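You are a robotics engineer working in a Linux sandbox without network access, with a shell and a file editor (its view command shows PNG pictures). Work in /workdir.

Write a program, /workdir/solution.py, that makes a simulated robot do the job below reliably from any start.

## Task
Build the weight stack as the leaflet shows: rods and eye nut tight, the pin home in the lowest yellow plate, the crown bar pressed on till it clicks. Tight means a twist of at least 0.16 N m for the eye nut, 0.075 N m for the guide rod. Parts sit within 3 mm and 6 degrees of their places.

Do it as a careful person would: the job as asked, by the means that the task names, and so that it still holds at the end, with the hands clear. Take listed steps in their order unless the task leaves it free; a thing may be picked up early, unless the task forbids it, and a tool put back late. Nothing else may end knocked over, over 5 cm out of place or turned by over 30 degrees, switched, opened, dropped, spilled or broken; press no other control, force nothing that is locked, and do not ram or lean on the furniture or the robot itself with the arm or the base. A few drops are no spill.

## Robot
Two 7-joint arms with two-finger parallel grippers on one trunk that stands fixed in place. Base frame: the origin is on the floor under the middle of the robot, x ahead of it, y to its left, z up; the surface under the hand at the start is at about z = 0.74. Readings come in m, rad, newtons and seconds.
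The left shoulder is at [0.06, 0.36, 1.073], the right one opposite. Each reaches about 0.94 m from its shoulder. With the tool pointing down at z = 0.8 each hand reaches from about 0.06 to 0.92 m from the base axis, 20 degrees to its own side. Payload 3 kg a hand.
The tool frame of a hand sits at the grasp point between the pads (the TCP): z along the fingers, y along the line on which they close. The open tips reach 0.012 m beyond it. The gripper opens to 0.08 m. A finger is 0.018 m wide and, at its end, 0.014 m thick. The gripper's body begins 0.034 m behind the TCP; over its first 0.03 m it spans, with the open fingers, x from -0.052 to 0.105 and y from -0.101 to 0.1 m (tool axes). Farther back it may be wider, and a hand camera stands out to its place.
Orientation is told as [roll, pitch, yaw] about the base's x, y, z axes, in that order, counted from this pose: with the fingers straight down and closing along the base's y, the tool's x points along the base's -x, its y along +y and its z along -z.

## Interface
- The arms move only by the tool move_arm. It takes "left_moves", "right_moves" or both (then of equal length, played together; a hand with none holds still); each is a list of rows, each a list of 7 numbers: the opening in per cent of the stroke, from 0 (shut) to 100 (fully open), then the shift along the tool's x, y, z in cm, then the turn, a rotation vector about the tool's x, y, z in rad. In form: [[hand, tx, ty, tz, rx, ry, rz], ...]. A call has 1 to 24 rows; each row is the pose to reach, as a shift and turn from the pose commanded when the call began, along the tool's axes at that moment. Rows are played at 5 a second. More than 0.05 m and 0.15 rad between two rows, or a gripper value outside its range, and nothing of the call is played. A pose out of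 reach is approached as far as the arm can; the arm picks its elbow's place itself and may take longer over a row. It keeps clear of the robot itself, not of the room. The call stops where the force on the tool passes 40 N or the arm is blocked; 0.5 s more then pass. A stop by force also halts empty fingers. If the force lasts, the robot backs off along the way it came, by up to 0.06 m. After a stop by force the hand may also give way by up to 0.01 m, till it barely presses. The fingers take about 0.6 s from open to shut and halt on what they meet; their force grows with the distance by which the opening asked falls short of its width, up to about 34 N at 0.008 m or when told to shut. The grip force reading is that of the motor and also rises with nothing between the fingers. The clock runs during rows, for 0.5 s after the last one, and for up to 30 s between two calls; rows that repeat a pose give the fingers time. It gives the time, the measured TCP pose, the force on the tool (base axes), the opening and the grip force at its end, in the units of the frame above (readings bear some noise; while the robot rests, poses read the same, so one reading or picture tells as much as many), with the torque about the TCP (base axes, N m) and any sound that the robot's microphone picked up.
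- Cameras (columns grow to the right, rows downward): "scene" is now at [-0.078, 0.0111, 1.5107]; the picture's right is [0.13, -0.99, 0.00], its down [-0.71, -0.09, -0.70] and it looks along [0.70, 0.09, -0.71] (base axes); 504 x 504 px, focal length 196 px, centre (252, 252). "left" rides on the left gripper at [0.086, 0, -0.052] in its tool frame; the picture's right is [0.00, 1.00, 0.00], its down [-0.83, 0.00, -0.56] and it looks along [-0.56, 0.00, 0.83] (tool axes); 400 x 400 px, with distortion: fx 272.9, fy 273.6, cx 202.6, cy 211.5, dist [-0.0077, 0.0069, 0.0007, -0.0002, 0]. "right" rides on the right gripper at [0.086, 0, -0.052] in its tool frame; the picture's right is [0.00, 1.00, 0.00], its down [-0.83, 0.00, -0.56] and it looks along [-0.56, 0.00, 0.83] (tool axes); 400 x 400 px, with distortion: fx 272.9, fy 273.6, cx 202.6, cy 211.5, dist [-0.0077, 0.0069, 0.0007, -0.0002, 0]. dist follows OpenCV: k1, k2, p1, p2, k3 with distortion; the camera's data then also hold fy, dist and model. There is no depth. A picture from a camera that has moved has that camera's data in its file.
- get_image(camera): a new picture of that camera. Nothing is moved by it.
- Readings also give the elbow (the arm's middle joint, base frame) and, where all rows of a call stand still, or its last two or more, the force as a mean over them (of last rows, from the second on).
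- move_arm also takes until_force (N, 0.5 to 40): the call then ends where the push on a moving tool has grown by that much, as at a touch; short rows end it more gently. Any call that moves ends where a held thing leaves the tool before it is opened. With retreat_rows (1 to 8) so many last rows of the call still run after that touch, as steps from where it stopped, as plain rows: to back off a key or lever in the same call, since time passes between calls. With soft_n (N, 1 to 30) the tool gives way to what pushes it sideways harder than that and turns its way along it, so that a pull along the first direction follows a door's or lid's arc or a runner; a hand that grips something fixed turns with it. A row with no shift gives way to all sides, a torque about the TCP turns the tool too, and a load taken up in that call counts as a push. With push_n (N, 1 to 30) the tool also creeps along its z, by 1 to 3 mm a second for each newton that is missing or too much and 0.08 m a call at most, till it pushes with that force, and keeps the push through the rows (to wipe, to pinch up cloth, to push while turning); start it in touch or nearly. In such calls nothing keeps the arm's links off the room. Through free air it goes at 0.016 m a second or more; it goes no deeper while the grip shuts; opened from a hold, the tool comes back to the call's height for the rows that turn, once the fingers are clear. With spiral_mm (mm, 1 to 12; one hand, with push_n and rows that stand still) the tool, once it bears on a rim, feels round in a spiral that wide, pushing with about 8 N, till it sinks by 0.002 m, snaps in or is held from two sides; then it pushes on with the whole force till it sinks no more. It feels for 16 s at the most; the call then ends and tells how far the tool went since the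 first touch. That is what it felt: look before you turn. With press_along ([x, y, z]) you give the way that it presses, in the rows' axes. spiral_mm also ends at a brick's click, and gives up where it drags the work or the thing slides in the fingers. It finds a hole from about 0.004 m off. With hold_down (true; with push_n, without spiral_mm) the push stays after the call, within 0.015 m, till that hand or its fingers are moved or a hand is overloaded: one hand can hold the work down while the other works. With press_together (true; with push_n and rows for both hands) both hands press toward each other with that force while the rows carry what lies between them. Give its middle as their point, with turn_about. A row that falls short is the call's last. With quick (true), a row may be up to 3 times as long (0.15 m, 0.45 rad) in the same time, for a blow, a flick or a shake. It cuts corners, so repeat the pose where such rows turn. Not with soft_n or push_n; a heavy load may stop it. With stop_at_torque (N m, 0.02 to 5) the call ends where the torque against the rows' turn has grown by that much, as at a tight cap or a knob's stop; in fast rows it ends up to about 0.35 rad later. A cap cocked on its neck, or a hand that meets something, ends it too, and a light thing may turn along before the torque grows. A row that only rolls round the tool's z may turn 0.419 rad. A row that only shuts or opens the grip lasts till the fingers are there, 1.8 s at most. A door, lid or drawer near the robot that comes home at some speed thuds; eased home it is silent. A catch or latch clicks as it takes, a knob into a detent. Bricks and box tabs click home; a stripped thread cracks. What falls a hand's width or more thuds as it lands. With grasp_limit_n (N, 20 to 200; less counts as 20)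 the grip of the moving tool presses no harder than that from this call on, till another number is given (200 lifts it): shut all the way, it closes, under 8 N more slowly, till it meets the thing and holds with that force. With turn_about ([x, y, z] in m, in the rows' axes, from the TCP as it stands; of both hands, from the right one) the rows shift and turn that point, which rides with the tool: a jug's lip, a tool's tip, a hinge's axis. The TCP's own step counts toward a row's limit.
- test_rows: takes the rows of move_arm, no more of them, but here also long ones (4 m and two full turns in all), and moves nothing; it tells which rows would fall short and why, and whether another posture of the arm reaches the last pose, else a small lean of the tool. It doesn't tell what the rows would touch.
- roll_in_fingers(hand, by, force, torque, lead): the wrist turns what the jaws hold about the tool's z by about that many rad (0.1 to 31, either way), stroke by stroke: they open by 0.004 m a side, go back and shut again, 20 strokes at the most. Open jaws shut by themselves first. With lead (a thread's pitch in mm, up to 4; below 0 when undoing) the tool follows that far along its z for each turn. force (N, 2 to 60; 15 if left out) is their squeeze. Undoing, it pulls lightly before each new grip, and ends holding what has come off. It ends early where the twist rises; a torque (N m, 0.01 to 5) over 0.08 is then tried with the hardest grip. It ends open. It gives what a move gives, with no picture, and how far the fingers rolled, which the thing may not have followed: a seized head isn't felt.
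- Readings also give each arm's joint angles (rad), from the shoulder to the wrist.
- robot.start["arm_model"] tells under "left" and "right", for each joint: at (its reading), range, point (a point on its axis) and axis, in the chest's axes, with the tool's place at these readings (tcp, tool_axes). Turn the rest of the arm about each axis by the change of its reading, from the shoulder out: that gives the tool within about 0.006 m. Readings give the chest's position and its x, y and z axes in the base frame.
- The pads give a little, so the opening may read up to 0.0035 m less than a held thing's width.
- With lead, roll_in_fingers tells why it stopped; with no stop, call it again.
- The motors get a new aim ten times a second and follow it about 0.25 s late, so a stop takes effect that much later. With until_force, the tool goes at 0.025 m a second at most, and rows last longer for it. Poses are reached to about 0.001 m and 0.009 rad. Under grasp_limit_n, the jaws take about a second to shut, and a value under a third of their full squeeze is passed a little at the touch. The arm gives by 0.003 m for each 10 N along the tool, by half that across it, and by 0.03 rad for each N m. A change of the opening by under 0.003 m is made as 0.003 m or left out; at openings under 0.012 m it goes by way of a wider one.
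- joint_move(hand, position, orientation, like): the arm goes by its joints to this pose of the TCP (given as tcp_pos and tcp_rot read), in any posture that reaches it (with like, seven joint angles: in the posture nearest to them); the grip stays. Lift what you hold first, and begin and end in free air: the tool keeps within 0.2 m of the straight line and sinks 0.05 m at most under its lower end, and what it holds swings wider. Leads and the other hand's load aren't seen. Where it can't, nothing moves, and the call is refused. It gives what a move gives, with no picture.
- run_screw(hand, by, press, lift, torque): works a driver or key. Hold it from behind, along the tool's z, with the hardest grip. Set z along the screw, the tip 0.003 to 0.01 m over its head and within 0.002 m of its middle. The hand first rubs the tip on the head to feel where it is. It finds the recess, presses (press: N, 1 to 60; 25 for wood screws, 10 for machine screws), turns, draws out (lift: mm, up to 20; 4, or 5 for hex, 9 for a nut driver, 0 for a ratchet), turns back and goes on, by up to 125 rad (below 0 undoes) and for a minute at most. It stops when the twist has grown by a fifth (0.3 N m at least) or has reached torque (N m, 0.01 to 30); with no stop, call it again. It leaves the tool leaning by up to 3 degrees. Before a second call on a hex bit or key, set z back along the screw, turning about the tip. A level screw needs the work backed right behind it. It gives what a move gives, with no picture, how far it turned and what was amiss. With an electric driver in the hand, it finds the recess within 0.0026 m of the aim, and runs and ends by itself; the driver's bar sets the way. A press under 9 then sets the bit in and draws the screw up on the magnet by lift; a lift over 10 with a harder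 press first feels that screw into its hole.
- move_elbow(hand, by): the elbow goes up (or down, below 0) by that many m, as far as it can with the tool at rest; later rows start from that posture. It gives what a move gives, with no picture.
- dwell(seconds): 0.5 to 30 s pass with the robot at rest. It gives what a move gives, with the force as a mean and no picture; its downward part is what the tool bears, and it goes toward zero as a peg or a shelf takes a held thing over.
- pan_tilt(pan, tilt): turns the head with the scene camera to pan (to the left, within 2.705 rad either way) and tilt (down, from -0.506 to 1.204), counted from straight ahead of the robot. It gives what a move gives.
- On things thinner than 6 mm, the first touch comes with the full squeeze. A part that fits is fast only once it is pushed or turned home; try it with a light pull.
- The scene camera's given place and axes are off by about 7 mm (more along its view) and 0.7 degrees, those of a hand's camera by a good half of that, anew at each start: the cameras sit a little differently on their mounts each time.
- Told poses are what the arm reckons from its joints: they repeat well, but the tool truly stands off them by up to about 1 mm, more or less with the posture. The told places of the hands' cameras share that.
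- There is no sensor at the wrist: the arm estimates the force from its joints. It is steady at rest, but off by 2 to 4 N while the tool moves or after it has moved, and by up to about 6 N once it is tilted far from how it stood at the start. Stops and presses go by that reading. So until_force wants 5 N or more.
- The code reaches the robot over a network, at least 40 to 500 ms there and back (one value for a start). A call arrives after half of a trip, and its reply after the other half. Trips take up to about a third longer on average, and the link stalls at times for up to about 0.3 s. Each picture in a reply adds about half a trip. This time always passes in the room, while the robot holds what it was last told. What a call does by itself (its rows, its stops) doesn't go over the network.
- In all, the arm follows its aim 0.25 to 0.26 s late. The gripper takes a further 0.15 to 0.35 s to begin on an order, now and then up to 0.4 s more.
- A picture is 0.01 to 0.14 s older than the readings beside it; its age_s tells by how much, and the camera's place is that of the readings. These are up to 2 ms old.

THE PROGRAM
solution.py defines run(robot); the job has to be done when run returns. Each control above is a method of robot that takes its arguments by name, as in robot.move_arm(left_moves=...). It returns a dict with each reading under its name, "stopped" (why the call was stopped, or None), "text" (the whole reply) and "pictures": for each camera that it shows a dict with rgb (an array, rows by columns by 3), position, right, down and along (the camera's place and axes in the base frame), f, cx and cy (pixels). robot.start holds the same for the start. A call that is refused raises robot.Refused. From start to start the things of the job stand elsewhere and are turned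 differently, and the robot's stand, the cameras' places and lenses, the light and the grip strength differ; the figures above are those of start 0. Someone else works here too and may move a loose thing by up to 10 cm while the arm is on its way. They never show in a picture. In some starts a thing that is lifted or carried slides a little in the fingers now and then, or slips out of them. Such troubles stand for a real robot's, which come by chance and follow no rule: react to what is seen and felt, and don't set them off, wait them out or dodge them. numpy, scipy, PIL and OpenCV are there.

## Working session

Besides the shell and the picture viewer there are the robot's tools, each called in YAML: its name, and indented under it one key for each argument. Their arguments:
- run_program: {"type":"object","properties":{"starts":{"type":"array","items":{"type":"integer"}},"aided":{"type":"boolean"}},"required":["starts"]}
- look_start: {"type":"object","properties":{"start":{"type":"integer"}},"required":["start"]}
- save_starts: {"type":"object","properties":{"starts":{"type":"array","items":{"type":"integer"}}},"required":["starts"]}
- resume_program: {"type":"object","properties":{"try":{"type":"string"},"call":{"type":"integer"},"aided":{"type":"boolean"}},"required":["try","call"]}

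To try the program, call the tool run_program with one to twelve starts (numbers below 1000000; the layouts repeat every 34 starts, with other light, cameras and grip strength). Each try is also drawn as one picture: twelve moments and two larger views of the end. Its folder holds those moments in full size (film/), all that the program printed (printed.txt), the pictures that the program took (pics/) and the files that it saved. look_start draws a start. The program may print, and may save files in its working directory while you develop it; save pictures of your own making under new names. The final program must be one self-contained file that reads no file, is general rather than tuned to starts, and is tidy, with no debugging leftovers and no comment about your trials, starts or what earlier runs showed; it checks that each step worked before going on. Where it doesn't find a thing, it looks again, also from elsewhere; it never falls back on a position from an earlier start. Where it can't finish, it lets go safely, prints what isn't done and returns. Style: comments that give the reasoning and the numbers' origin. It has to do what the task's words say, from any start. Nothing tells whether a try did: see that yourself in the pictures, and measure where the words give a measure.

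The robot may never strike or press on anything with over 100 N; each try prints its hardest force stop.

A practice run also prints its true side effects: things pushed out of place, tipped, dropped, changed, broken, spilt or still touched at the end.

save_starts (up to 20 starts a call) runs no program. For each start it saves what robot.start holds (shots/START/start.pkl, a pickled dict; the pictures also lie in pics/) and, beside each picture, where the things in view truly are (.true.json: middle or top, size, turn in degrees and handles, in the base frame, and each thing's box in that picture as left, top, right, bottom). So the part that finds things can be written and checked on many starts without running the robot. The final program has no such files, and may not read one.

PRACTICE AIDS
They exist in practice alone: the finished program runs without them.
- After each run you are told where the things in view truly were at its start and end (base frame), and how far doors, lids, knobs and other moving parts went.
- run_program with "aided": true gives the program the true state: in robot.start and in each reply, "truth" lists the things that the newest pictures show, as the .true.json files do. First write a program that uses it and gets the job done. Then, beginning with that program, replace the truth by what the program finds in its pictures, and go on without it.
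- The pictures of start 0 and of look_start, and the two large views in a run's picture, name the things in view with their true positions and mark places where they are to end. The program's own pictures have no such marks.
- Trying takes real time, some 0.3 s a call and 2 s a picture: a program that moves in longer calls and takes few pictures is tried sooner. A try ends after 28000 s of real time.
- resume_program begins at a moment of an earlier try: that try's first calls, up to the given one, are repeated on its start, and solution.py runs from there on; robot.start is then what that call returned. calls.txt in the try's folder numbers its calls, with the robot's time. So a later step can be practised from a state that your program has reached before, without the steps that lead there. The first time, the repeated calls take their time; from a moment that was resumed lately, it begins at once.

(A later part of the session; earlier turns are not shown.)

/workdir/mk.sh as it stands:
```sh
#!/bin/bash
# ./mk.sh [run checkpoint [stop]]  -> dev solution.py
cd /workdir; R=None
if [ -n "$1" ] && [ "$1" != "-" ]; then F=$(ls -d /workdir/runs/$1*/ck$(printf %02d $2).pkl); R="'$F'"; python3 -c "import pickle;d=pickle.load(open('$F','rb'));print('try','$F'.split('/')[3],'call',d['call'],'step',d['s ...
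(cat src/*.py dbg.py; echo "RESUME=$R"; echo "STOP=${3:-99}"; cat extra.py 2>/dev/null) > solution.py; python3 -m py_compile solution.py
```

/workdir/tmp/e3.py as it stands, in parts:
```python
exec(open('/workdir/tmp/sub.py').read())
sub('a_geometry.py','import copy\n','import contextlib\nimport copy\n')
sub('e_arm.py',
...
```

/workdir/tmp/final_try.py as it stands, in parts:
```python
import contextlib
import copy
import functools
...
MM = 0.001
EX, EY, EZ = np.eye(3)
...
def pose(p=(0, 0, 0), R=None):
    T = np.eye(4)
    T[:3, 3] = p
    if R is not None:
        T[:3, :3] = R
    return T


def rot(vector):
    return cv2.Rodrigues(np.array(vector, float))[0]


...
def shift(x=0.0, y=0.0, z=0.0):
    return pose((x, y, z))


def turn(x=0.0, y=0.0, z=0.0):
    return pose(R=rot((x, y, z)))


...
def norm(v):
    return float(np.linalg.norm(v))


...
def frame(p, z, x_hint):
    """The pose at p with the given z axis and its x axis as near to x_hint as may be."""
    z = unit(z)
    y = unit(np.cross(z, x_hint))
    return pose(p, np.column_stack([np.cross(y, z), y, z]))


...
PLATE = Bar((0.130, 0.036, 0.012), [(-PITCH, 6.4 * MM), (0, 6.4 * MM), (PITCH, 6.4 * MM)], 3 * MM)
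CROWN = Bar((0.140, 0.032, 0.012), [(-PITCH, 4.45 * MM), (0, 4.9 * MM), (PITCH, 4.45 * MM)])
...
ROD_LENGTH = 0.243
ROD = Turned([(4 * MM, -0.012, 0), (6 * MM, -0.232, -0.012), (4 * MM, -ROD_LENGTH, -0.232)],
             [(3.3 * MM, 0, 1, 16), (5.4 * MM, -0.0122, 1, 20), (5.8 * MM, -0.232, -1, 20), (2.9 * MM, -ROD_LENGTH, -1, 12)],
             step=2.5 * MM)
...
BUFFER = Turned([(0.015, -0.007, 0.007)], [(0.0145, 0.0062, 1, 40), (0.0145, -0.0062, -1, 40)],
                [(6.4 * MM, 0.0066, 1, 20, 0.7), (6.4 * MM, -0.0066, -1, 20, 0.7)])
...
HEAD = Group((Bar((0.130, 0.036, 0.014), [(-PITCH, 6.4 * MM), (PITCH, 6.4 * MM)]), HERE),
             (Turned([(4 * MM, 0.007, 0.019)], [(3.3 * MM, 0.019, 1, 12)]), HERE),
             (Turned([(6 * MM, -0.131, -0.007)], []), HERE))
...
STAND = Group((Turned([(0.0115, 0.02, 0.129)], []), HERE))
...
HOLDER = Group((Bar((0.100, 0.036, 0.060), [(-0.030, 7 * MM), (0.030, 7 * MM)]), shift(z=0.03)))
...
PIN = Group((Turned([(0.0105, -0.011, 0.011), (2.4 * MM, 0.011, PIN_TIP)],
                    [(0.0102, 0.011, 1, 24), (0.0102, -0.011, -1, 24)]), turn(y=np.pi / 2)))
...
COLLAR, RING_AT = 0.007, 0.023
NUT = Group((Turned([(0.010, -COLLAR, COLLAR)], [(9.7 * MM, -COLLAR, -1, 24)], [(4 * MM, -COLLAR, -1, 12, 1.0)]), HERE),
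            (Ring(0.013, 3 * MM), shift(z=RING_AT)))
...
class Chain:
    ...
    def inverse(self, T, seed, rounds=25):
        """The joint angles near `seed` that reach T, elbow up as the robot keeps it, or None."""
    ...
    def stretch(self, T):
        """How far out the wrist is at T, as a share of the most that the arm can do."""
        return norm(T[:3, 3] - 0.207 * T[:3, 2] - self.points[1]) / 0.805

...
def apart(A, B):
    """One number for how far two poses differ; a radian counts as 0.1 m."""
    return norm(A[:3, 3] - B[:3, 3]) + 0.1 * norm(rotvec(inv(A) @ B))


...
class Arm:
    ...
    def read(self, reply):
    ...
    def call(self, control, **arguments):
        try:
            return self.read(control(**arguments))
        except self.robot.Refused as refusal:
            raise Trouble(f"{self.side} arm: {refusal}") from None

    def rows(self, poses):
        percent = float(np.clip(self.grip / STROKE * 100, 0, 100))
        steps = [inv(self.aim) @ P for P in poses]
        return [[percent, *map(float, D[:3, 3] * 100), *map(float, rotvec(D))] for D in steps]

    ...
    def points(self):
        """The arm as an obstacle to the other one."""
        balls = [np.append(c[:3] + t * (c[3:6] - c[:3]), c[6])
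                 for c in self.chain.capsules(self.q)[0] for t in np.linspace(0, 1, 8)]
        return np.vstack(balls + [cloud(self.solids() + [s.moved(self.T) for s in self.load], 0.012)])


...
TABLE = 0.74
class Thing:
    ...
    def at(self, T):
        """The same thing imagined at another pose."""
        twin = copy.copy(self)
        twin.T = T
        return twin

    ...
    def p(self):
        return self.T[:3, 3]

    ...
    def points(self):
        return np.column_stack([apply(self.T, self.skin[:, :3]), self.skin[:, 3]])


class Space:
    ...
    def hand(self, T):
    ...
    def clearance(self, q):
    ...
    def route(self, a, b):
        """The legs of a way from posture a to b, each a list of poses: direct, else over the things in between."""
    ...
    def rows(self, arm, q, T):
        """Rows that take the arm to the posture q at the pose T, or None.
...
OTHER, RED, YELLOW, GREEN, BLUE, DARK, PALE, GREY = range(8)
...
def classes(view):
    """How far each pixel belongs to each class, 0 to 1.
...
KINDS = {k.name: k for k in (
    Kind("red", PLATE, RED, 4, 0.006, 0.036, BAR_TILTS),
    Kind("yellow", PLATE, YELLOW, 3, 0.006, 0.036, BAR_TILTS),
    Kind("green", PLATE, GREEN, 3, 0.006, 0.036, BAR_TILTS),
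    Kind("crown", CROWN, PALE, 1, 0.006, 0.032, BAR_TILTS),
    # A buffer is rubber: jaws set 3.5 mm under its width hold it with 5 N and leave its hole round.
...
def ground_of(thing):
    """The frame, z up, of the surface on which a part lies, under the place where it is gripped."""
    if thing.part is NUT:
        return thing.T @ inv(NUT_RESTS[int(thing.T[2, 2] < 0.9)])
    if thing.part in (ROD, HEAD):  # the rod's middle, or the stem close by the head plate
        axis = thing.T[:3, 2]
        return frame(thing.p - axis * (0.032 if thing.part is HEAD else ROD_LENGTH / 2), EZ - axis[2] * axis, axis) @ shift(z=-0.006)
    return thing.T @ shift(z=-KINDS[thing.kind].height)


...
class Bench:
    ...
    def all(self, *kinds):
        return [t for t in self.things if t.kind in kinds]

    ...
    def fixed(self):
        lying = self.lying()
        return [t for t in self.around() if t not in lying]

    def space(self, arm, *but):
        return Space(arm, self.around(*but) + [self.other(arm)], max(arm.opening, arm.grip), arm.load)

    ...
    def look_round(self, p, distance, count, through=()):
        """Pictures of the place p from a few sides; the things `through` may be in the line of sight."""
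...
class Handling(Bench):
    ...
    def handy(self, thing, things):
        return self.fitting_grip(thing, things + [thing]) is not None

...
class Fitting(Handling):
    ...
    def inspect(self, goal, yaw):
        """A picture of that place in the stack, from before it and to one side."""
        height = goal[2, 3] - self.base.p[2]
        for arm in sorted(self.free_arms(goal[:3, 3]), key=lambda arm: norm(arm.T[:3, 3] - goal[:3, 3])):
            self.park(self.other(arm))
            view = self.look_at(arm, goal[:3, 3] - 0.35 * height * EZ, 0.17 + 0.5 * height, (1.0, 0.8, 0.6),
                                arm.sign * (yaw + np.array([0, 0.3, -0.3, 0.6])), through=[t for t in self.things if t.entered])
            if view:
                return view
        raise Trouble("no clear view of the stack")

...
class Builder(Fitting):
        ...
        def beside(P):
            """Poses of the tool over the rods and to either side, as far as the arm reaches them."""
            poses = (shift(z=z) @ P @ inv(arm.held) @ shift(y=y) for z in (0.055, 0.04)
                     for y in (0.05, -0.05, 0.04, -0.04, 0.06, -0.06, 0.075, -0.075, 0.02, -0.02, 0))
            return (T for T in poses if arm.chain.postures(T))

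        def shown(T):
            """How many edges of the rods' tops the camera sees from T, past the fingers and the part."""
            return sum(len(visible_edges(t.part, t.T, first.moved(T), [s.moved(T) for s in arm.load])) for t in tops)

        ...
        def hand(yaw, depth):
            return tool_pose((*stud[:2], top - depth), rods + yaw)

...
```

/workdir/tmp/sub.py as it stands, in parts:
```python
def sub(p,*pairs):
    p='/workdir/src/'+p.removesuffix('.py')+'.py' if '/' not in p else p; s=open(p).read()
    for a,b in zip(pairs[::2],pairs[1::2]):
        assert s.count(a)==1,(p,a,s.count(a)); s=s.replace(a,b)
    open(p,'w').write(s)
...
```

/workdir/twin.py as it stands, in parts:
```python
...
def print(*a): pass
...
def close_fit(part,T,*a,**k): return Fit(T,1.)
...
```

```bash
cd /workdir; python3 final.py tmp/final_try.py; grep -n '.\{121,\}' src/*.py | grep -v 'LOG(' | cut -c1-220; cat tmp/sub.py
```

```text
lines 2988 longest 143 over 120: 29
src/b_parts.py:145:             [(3.3 * MM, 0, 1, 16), (5.4 * MM, -0.0122, 1, 20), (5.8 * MM, -0.232, -1, 20), (2.9 * MM, -ROD_LENGTH, -1, 12)],
src/b_parts.py:208:NUT_COLLAR = Turned([(0.0102, -COLLAR, COLLAR)], [(9.9 * MM, -COLLAR, -1, 32)], [(9.9 * MM, COLLAR, 1, 32, 1.0)], 1.5 * MM)
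src/e_arm.py:80:            stopped = self.call(self.robot.move_arm, **{self.side + "_moves": self.rows(poses[:n])}, **options)["stopped"]
src/e_arm.py:90:            if (short and apart(self.T, played[-1]) > 0.004) or "left the tool" in self.text or (stopped and not feeling):
src/e_arm.py:185:        widths = {"head": (0.036, 0.014, 0.012), "nut": (0.006, 0.008, 0.0205, 0.022)}.get(self.thing.kind, [KINDS[self.thing.kind].width])
src/f_motion.py:41:        return abs(self.T[2, 2]) < 0.6 if self.part in (PLATE, CROWN, BUFFER, PIN) else self.standing and self.T[2, 2] < 0.9
src/f_motion.py:48:        return self.part in (ROD, HEAD) or self.T[2, 2] < 0.998 or abs(self.p[2] - TABLE - KINDS[self.kind].height) > 0.003
src/g_finding.py:220:    alike = [t for t in known if t.kind in (kind.name, "clutter") or not (tinted or t.part in (PLATE, BASE) or t.kind == "wall")]
src/g_finding.py:234:    layers = [strangeness(v, KINDS["nut"], [base]) if base else (classes(v)[..., GREY] + classes(v)[..., PALE]) / 2 for v in views]
src/h_planning.py:28:        return frame(thing.p - axis * (0.032 if thing.part is HEAD else ROD_LENGTH / 2), EZ - axis[2] * axis, axis) @ shift(z=-0.006)
src/h_planning.py:35:    heights, opening, count = {ROD: ((-0.024,), 0.035, 8), HEAD: ((0.004, 0.009), 0.05, 2), NUT: ((RING_AT + 0.0175,), 0.018, 2)}[thing.part]
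src/h_planning.py:60:            out.extend(Grip(T @ shift(y=y), (STROKE,), cost + 0.5, fitting and thing.part is not NUT) for y in (-aside, aside))
src/h_planning.py:105:                    if above is not None and space.clearance(above) >= 0 and (not routed or space.route(arm.home_posture, above)):
src/h_planning.py:186:        return min(*gaps, T[0, 3] - area[0] - 0.05, area[1] - T[0, 3] - 0.05, T[1, 3] - area[2], area[3] - T[1, 3] - 0.05, 0.008)
src/h_planning.py:211:                there = space.chain.inverse(tool, q) if space.chain.stretch(tool) < 1 and space.hand(tool) >= 0 else None
src/i_bench.py:238:        """Both ends of a rod are 8 mm thick, but the thread is dull: half as bright as the shaft, the spigot all of it."""
src/i_bench.py:258:        fits = [close_fit(thing.part, thing.T @ turn(z=a), views, (0.003, 0.003, 0.003, 0.02, 0.02, 0.1 * (thing.part is HEAD)), 0.005, solids)
src/i_bench.py:289:            f = max((close_fit(thing.part, P, views, kind.unknown, 0.002, solids) for P in (thing.T, T)), key=lambda f: f.share)
src/i_bench.py:294:        if max(f.share, last.share - 0.2) < (0.4 if thing.part in (NUT, ROD, HEAD) else 0.5) or last.count and last.share < 0.3:
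src/j_handling.py:12:        views = self.look_round(thing.points()[:, :3].mean(0), 0.24 if thing.part is ROD else 0.18, 2) if awkward else []
src/j_handling.py:41:        beside = [t for t in self.fixed() if t.part in (HOLDER, STAND, ROD) and t is not thing and norm((t.p - thing.p)[:2]) < 0.07]
src/j_handling.py:103:            places.append((np.hypot(x - thing.p[0], y - thing.p[1]) + lane + crowding + 0.5 * max(0, x - base[0] + 0.1), x, y))
src/j_handling.py:130:                if choosy and not all(self.handy(thing.at(pose(T[:3, 3], rot(a * EZ) @ T[:3, :3])), later) for a in twists):
src/j_handling.py:197:        neighbours = sorted((t for t in self.lying() if t is not thing and len(away) < 2), key=lambda t: norm(t.p - thing.p))
src/k_fitting.py:35:        fits = [close_fit(in_hand, P, views, (0.003, 0.001, 0.003, rolling, 0.05, 0.01), 0.002, solids) for P in (G, slid)]
src/k_fitting.py:169:                                arm.sign * (yaw + np.array([0, 0.3, -0.3, 0.6])), through=[t for t in self.things if t.entered])
src/l_steps.py:94:        pairs = [pair for pair in itertools.combinations([(T, shown(T)) for T in beside(P)], 2) if apart(pair[0][0], pair[1][0]) > 0.055]
src/l_steps.py:181:            pin.T = goal @ shift(x=0.011) @ turn(y=-np.interp(out, (0.012, 0.018), (0.04, 0.13))) @ shift(x=-0.011 - out)
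src/l_steps.py:423:        steps += [("head", HEAD_PLACE, self.enter_head, self.hand_down), ("pin", PIN_PLACE, self.enter_pin, self.push_pin),
def sub(p,*pairs):
    p='/workdir/src/'+p.removesuffix('.py')+'.py' if '/' not in p else p; s=open(p).read()
    for a,b in zip(pairs[::2],pairs[1::2]):
        assert s.count(a)==1,(p,a,s.count(a)); s=s.replace(a,b)
    open(p,'w').write(s)
def cut(p,start,end,new):
    p='/workdir/src/'+p.removesuffix('.py')+'.py' if '/' not in p else p; s=open(p).read(); assert s.count(start)==1,(p,start,s.count(start))
    a=s.index(start); b=s.index(end,a+1) if end else len(s); open(p,'w').write(s[:a]+new+s[b:])
```

```bash
cd /workdir; cp -r src tmp/src_042; cat > tmp/e1.py <<'E'
exec(open('tmp/sub.py').read())
sub('a_geometry','import contextlib\n','''"""Builds the weight stack of the leaflet with a two-armed robot.

The leaflet's order: two guide rods into the base plate, two buffers, four red, three yellow and
three green plates, the head plate, the pin into the lowest yellow plate, the eye nut, two more
buffers, the crown bar.

Everything is measured with the two hand cameras. Colours tell roughly where a part lies, and a
drawing of its edges is then fitted to the pictures. Before a part goes in, it and its place are
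measured in the same pictures, so that the errors of arm and camera cancel; the last millimetre is
felt. A picture checks each step. After trouble the hands are emptied, what is lost is looked
for, and the step is begun again.
"""
import contextlib
''')
sub('b_parts','''             [(3.3 * MM, 0, 1, 16), (5.4 * MM, -0.0122, 1, 20), (5.8 * MM, -0.232, -1, 20), (2.9 * MM, -ROD_LENGTH, -1, 12)],
             step=2.5 * MM)''','''             [(3.3 * MM, 0, 1, 16), (5.4 * MM, -0.0122, 1, 20),
              (5.8 * MM, -0.232, -1, 20), (2.9 * MM, -ROD_LENGTH, -1, 12)], step=2.5 * MM)''',
'''[(9.9 * MM, -COLLAR, -1, 32)], [(9.9''','''[(9.9 * MM, -COLLAR, -1, 32)],
                    [(9.9''')
sub('e_arm','''            stopped = self.call(self.robot.move_arm, **{self.side + "_moves": self.rows(poses[:n])}, **options)["stopped"]
''','''            moves = {self.side + "_moves": self.rows(poses[:n])}
            stopped = self.call(self.robot.move_arm, **moves, **options)["stopped"]
''','''            if (short and apart(self.T, played[-1]) > 0.004) or "left the tool" in self.text or (stopped and not feeling):
''','''            fell_short = short and apart(self.T, played[-1]) > 0.004
            if fell_short or "left the tool" in self.text or (stopped and not feeling):
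''','''        widths = {"head": (0.036, 0.014, 0.012), "nut": (0.006, 0.008, 0.0205, 0.022)}.get(self.thing.kind, [KINDS[self.thing.kind].width])
''','''        several = {"head": (0.036, 0.014, 0.012), "nut": (0.006, 0.008, 0.0205, 0.022)}
        widths = several.get(self.thing.kind, [KINDS[self.thing.kind].width])
''')
sub('f_motion','''        return abs(self.T[2, 2]) < 0.6 if self.part in (PLATE, CROWN, BUFFER, PIN) else self.standing and self.T[2, 2] < 0.9
''','''        if self.part in (PLATE, CROWN, BUFFER, PIN):
            return abs(self.T[2, 2]) < 0.6
        return self.standing and self.T[2, 2] < 0.9
''','''        return self.part in (ROD, HEAD) or self.T[2, 2] < 0.998 or abs(self.p[2] - TABLE - KINDS[self.kind].height) > 0.003
''','''        raised = self.p[2] - TABLE - KINDS[self.kind].height
        return self.part in (ROD, HEAD) or self.T[2, 2] < 0.998 or abs(raised) > 0.003
''')
sub('g_finding','''if t.kind in (kind.name, "clutter") or not (tinted''','''if t.kind in (kind.name, "clutter")
             or not (tinted''',
'''if base else (classes(v)[..., GREY] + classes(v)[..., PALE]) / 2 for v in views]''','''if base else (classes(v)[..., GREY] + classes(v)[..., PALE]) / 2
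              for v in views]''')
sub('h_planning','''        axis = thing.T[:3, 2]
        return frame(thing.p - axis * (0.032 if thing.part is HEAD else ROD_LENGTH / 2), EZ - axis[2] * axis, axis) @ shift(z=-0.006)
''','''        axis, along = thing.T[:3, 2], 0.032 if thing.part is HEAD else ROD_LENGTH / 2
        return frame(thing.p - along * axis, EZ - axis[2] * axis, axis) @ shift(z=-0.006)
''','''HEAD: ((0.004, 0.009), 0.05, 2), NUT:''','''HEAD: ((0.004, 0.009), 0.05, 2),
                               NUT:''',
'''fitting and thing.part is not NUT) for y in (-aside, aside))''','''fitting and thing.part is not NUT)
                       for y in (-aside, aside))''',
'''                    if above is not None and space.clearance(above) >= 0 and (not routed or space.route(arm.home_posture, above)):
''','''                    clear = above is not None and space.clearance(above) >= 0
                    if clear and (not routed or space.route(arm.home_posture, above)):
''','''        return min(*gaps, T[0, 3] - area[0] - 0.05, area[1] - T[0, 3] - 0.05, T[1, 3] - area[2], area[3] - T[1, 3] - 0.05, 0.008)
''','''        x, y = T[:2, 3]
        return min(*gaps, x - area[0] - 0.05, area[1] - x - 0.05, y - area[2], area[3] - y - 0.05, 0.008)
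''','''                there = space.chain.inverse(tool, q) if space.chain.stretch(tool) < 1 and space.hand(tool) >= 0 else None
''','''                possible = space.chain.stretch(tool) < 1 and space.hand(tool) >= 0
                there = space.chain.inverse(tool, q) if possible else None
''')
sub('i_bench','''"""Both ends of a rod are 8 mm thick, but the thread is dull: half as bright as the shaft, the spigot all of it."""''',
'''"""Both ends of a rod are 8 mm thick, but the spigot is as bright as the shaft, and the thread only half."""''',
'''        fits = [close_fit(thing.part, thing.T @ turn(z=a), views, (0.003, 0.003, 0.003, 0.02, 0.02, 0.1 * (thing.part is HEAD)), 0.005, solids)
                for a in turns if views]
''','''        play = (0.003, 0.003, 0.003, 0.02, 0.02, 0.1 * (thing.part is HEAD))
        fits = [close_fit(thing.part, thing.T @ turn(z=a), views, play, 0.005, solids) for a in turns if views]
''','''0.002, solids) for P in (thing.T, T)), key=lambda f: f.share)''','''0.002, solids) for P in (thing.T, T)),
                    key=lambda f: f.share)''',
'''        if max(f.share, last.share - 0.2) < (0.4 if thing.part in (NUT, ROD, HEAD) else 0.5) or last.count and last.share < 0.3:
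''','''        enough = 0.4 if thing.part in (NUT, ROD, HEAD) else 0.5
        if max(f.share, last.share - 0.2) < enough or last.count and last.share < 0.3:
''')
sub('j_handling','''        views = self.look_round(thing.points()[:, :3].mean(0), 0.24 if thing.part is ROD else 0.18, 2) if awkward else []
''','''        middle = thing.points()[:, :3].mean(0)
        views = self.look_round(middle, 0.24 if thing.part is ROD else 0.18, 2) if awkward else []
''','''        beside = [t for t in self.fixed() if t.part in (HOLDER, STAND, ROD) and t is not thing and norm((t.p - thing.p)[:2]) < 0.07]
''','''        beside = [t for t in self.fixed()
                  if t.part in (HOLDER, STAND, ROD) and t is not thing and norm((t.p - thing.p)[:2]) < 0.07]
''','''            places.append((np.hypot(x - thing.p[0], y - thing.p[1]) + lane + crowding + 0.5 * max(0, x - base[0] + 0.1), x, y))
''','''            far = np.hypot(x - thing.p[0], y - thing.p[1]) + 0.5 * max(0, x - base[0] + 0.1)
            places.append((far + lane + crowding, x, y))
''','''                if choosy and not all(self.handy(thing.at(pose(T[:3, 3], rot(a * EZ) @ T[:3, :3])), later) for a in twists):
''','''                twisted = (thing.at(pose(T[:3, 3], rot(a * EZ) @ T[:3, :3])) for a in twists)
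                if choosy and not all(self.handy(t, later) for t in twisted):
''','''if t is not thing and len(away) < 2), key=lambda t: norm(t.p - thing.p))''','''if t is not thing and len(away) < 2),
                            key=lambda t: norm(t.p - thing.p))''')
sub('k_fitting','''        fits = [close_fit(in_hand, P, views, (0.003, 0.001, 0.003, rolling, 0.05, 0.01), 0.002, solids) for P in (G, slid)]
''','''        play = (0.003, 0.001, 0.003, rolling, 0.05, 0.01)
        fits = [close_fit(in_hand, P, views, play, 0.002, solids) for P in (G, slid)]
''','''        height = goal[2, 3] - self.base.p[2]
''','''        height, stack = goal[2, 3] - self.base.p[2], [t for t in self.things if t.entered]
''','''0.6])), through=[t for t in self.things if t.entered])''','''0.6])), through=stack)''')
sub('l_steps','''        pairs = [pair for pair in itertools.combinations([(T, shown(T)) for T in beside(P)], 2) if apart(pair[0][0], pair[1][0]) > 0.055]
''','''        pairs = [pair for pair in itertools.combinations([(T, shown(T)) for T in beside(P)], 2)
                 if apart(pair[0][0], pair[1][0]) > 0.055]
''','''            pin.T = goal @ shift(x=0.011) @ turn(y=-np.interp(out, (0.012, 0.018), (0.04, 0.13))) @ shift(x=-0.011 - out)
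''','''            droop = np.interp(out, (0.012, 0.018), (0.04, 0.13))
            pin.T = goal @ shift(x=0.011) @ turn(y=-droop) @ shift(x=-0.011 - out)
''','''self.enter_head, self.hand_down), ("pin",''','''self.enter_head, self.hand_down),
                  ("pin",''')
E
python3 tmp/e1.py; python3 final.py tmp/final_try.py; python3 twin.py 38_7 2 0.08 | tail -1; python3 - <<'E'
import re
s=open('/workdir/tmp/final_try.py').read()
print(len(s))
E
```

```text
lines 3025 longest 120 over 120: 0
RESULT 38_7 seed 2: OK cpu 27 {'calls': 640, 'looks': 127, 'rows': 5505, 'rolled': 3.101592653589793}
150445
```

```bash
cd /workdir; ./mk.sh; df -h . | tail -1
```

```text
/dev/vda        252G  7.6G   74G  10% /
```

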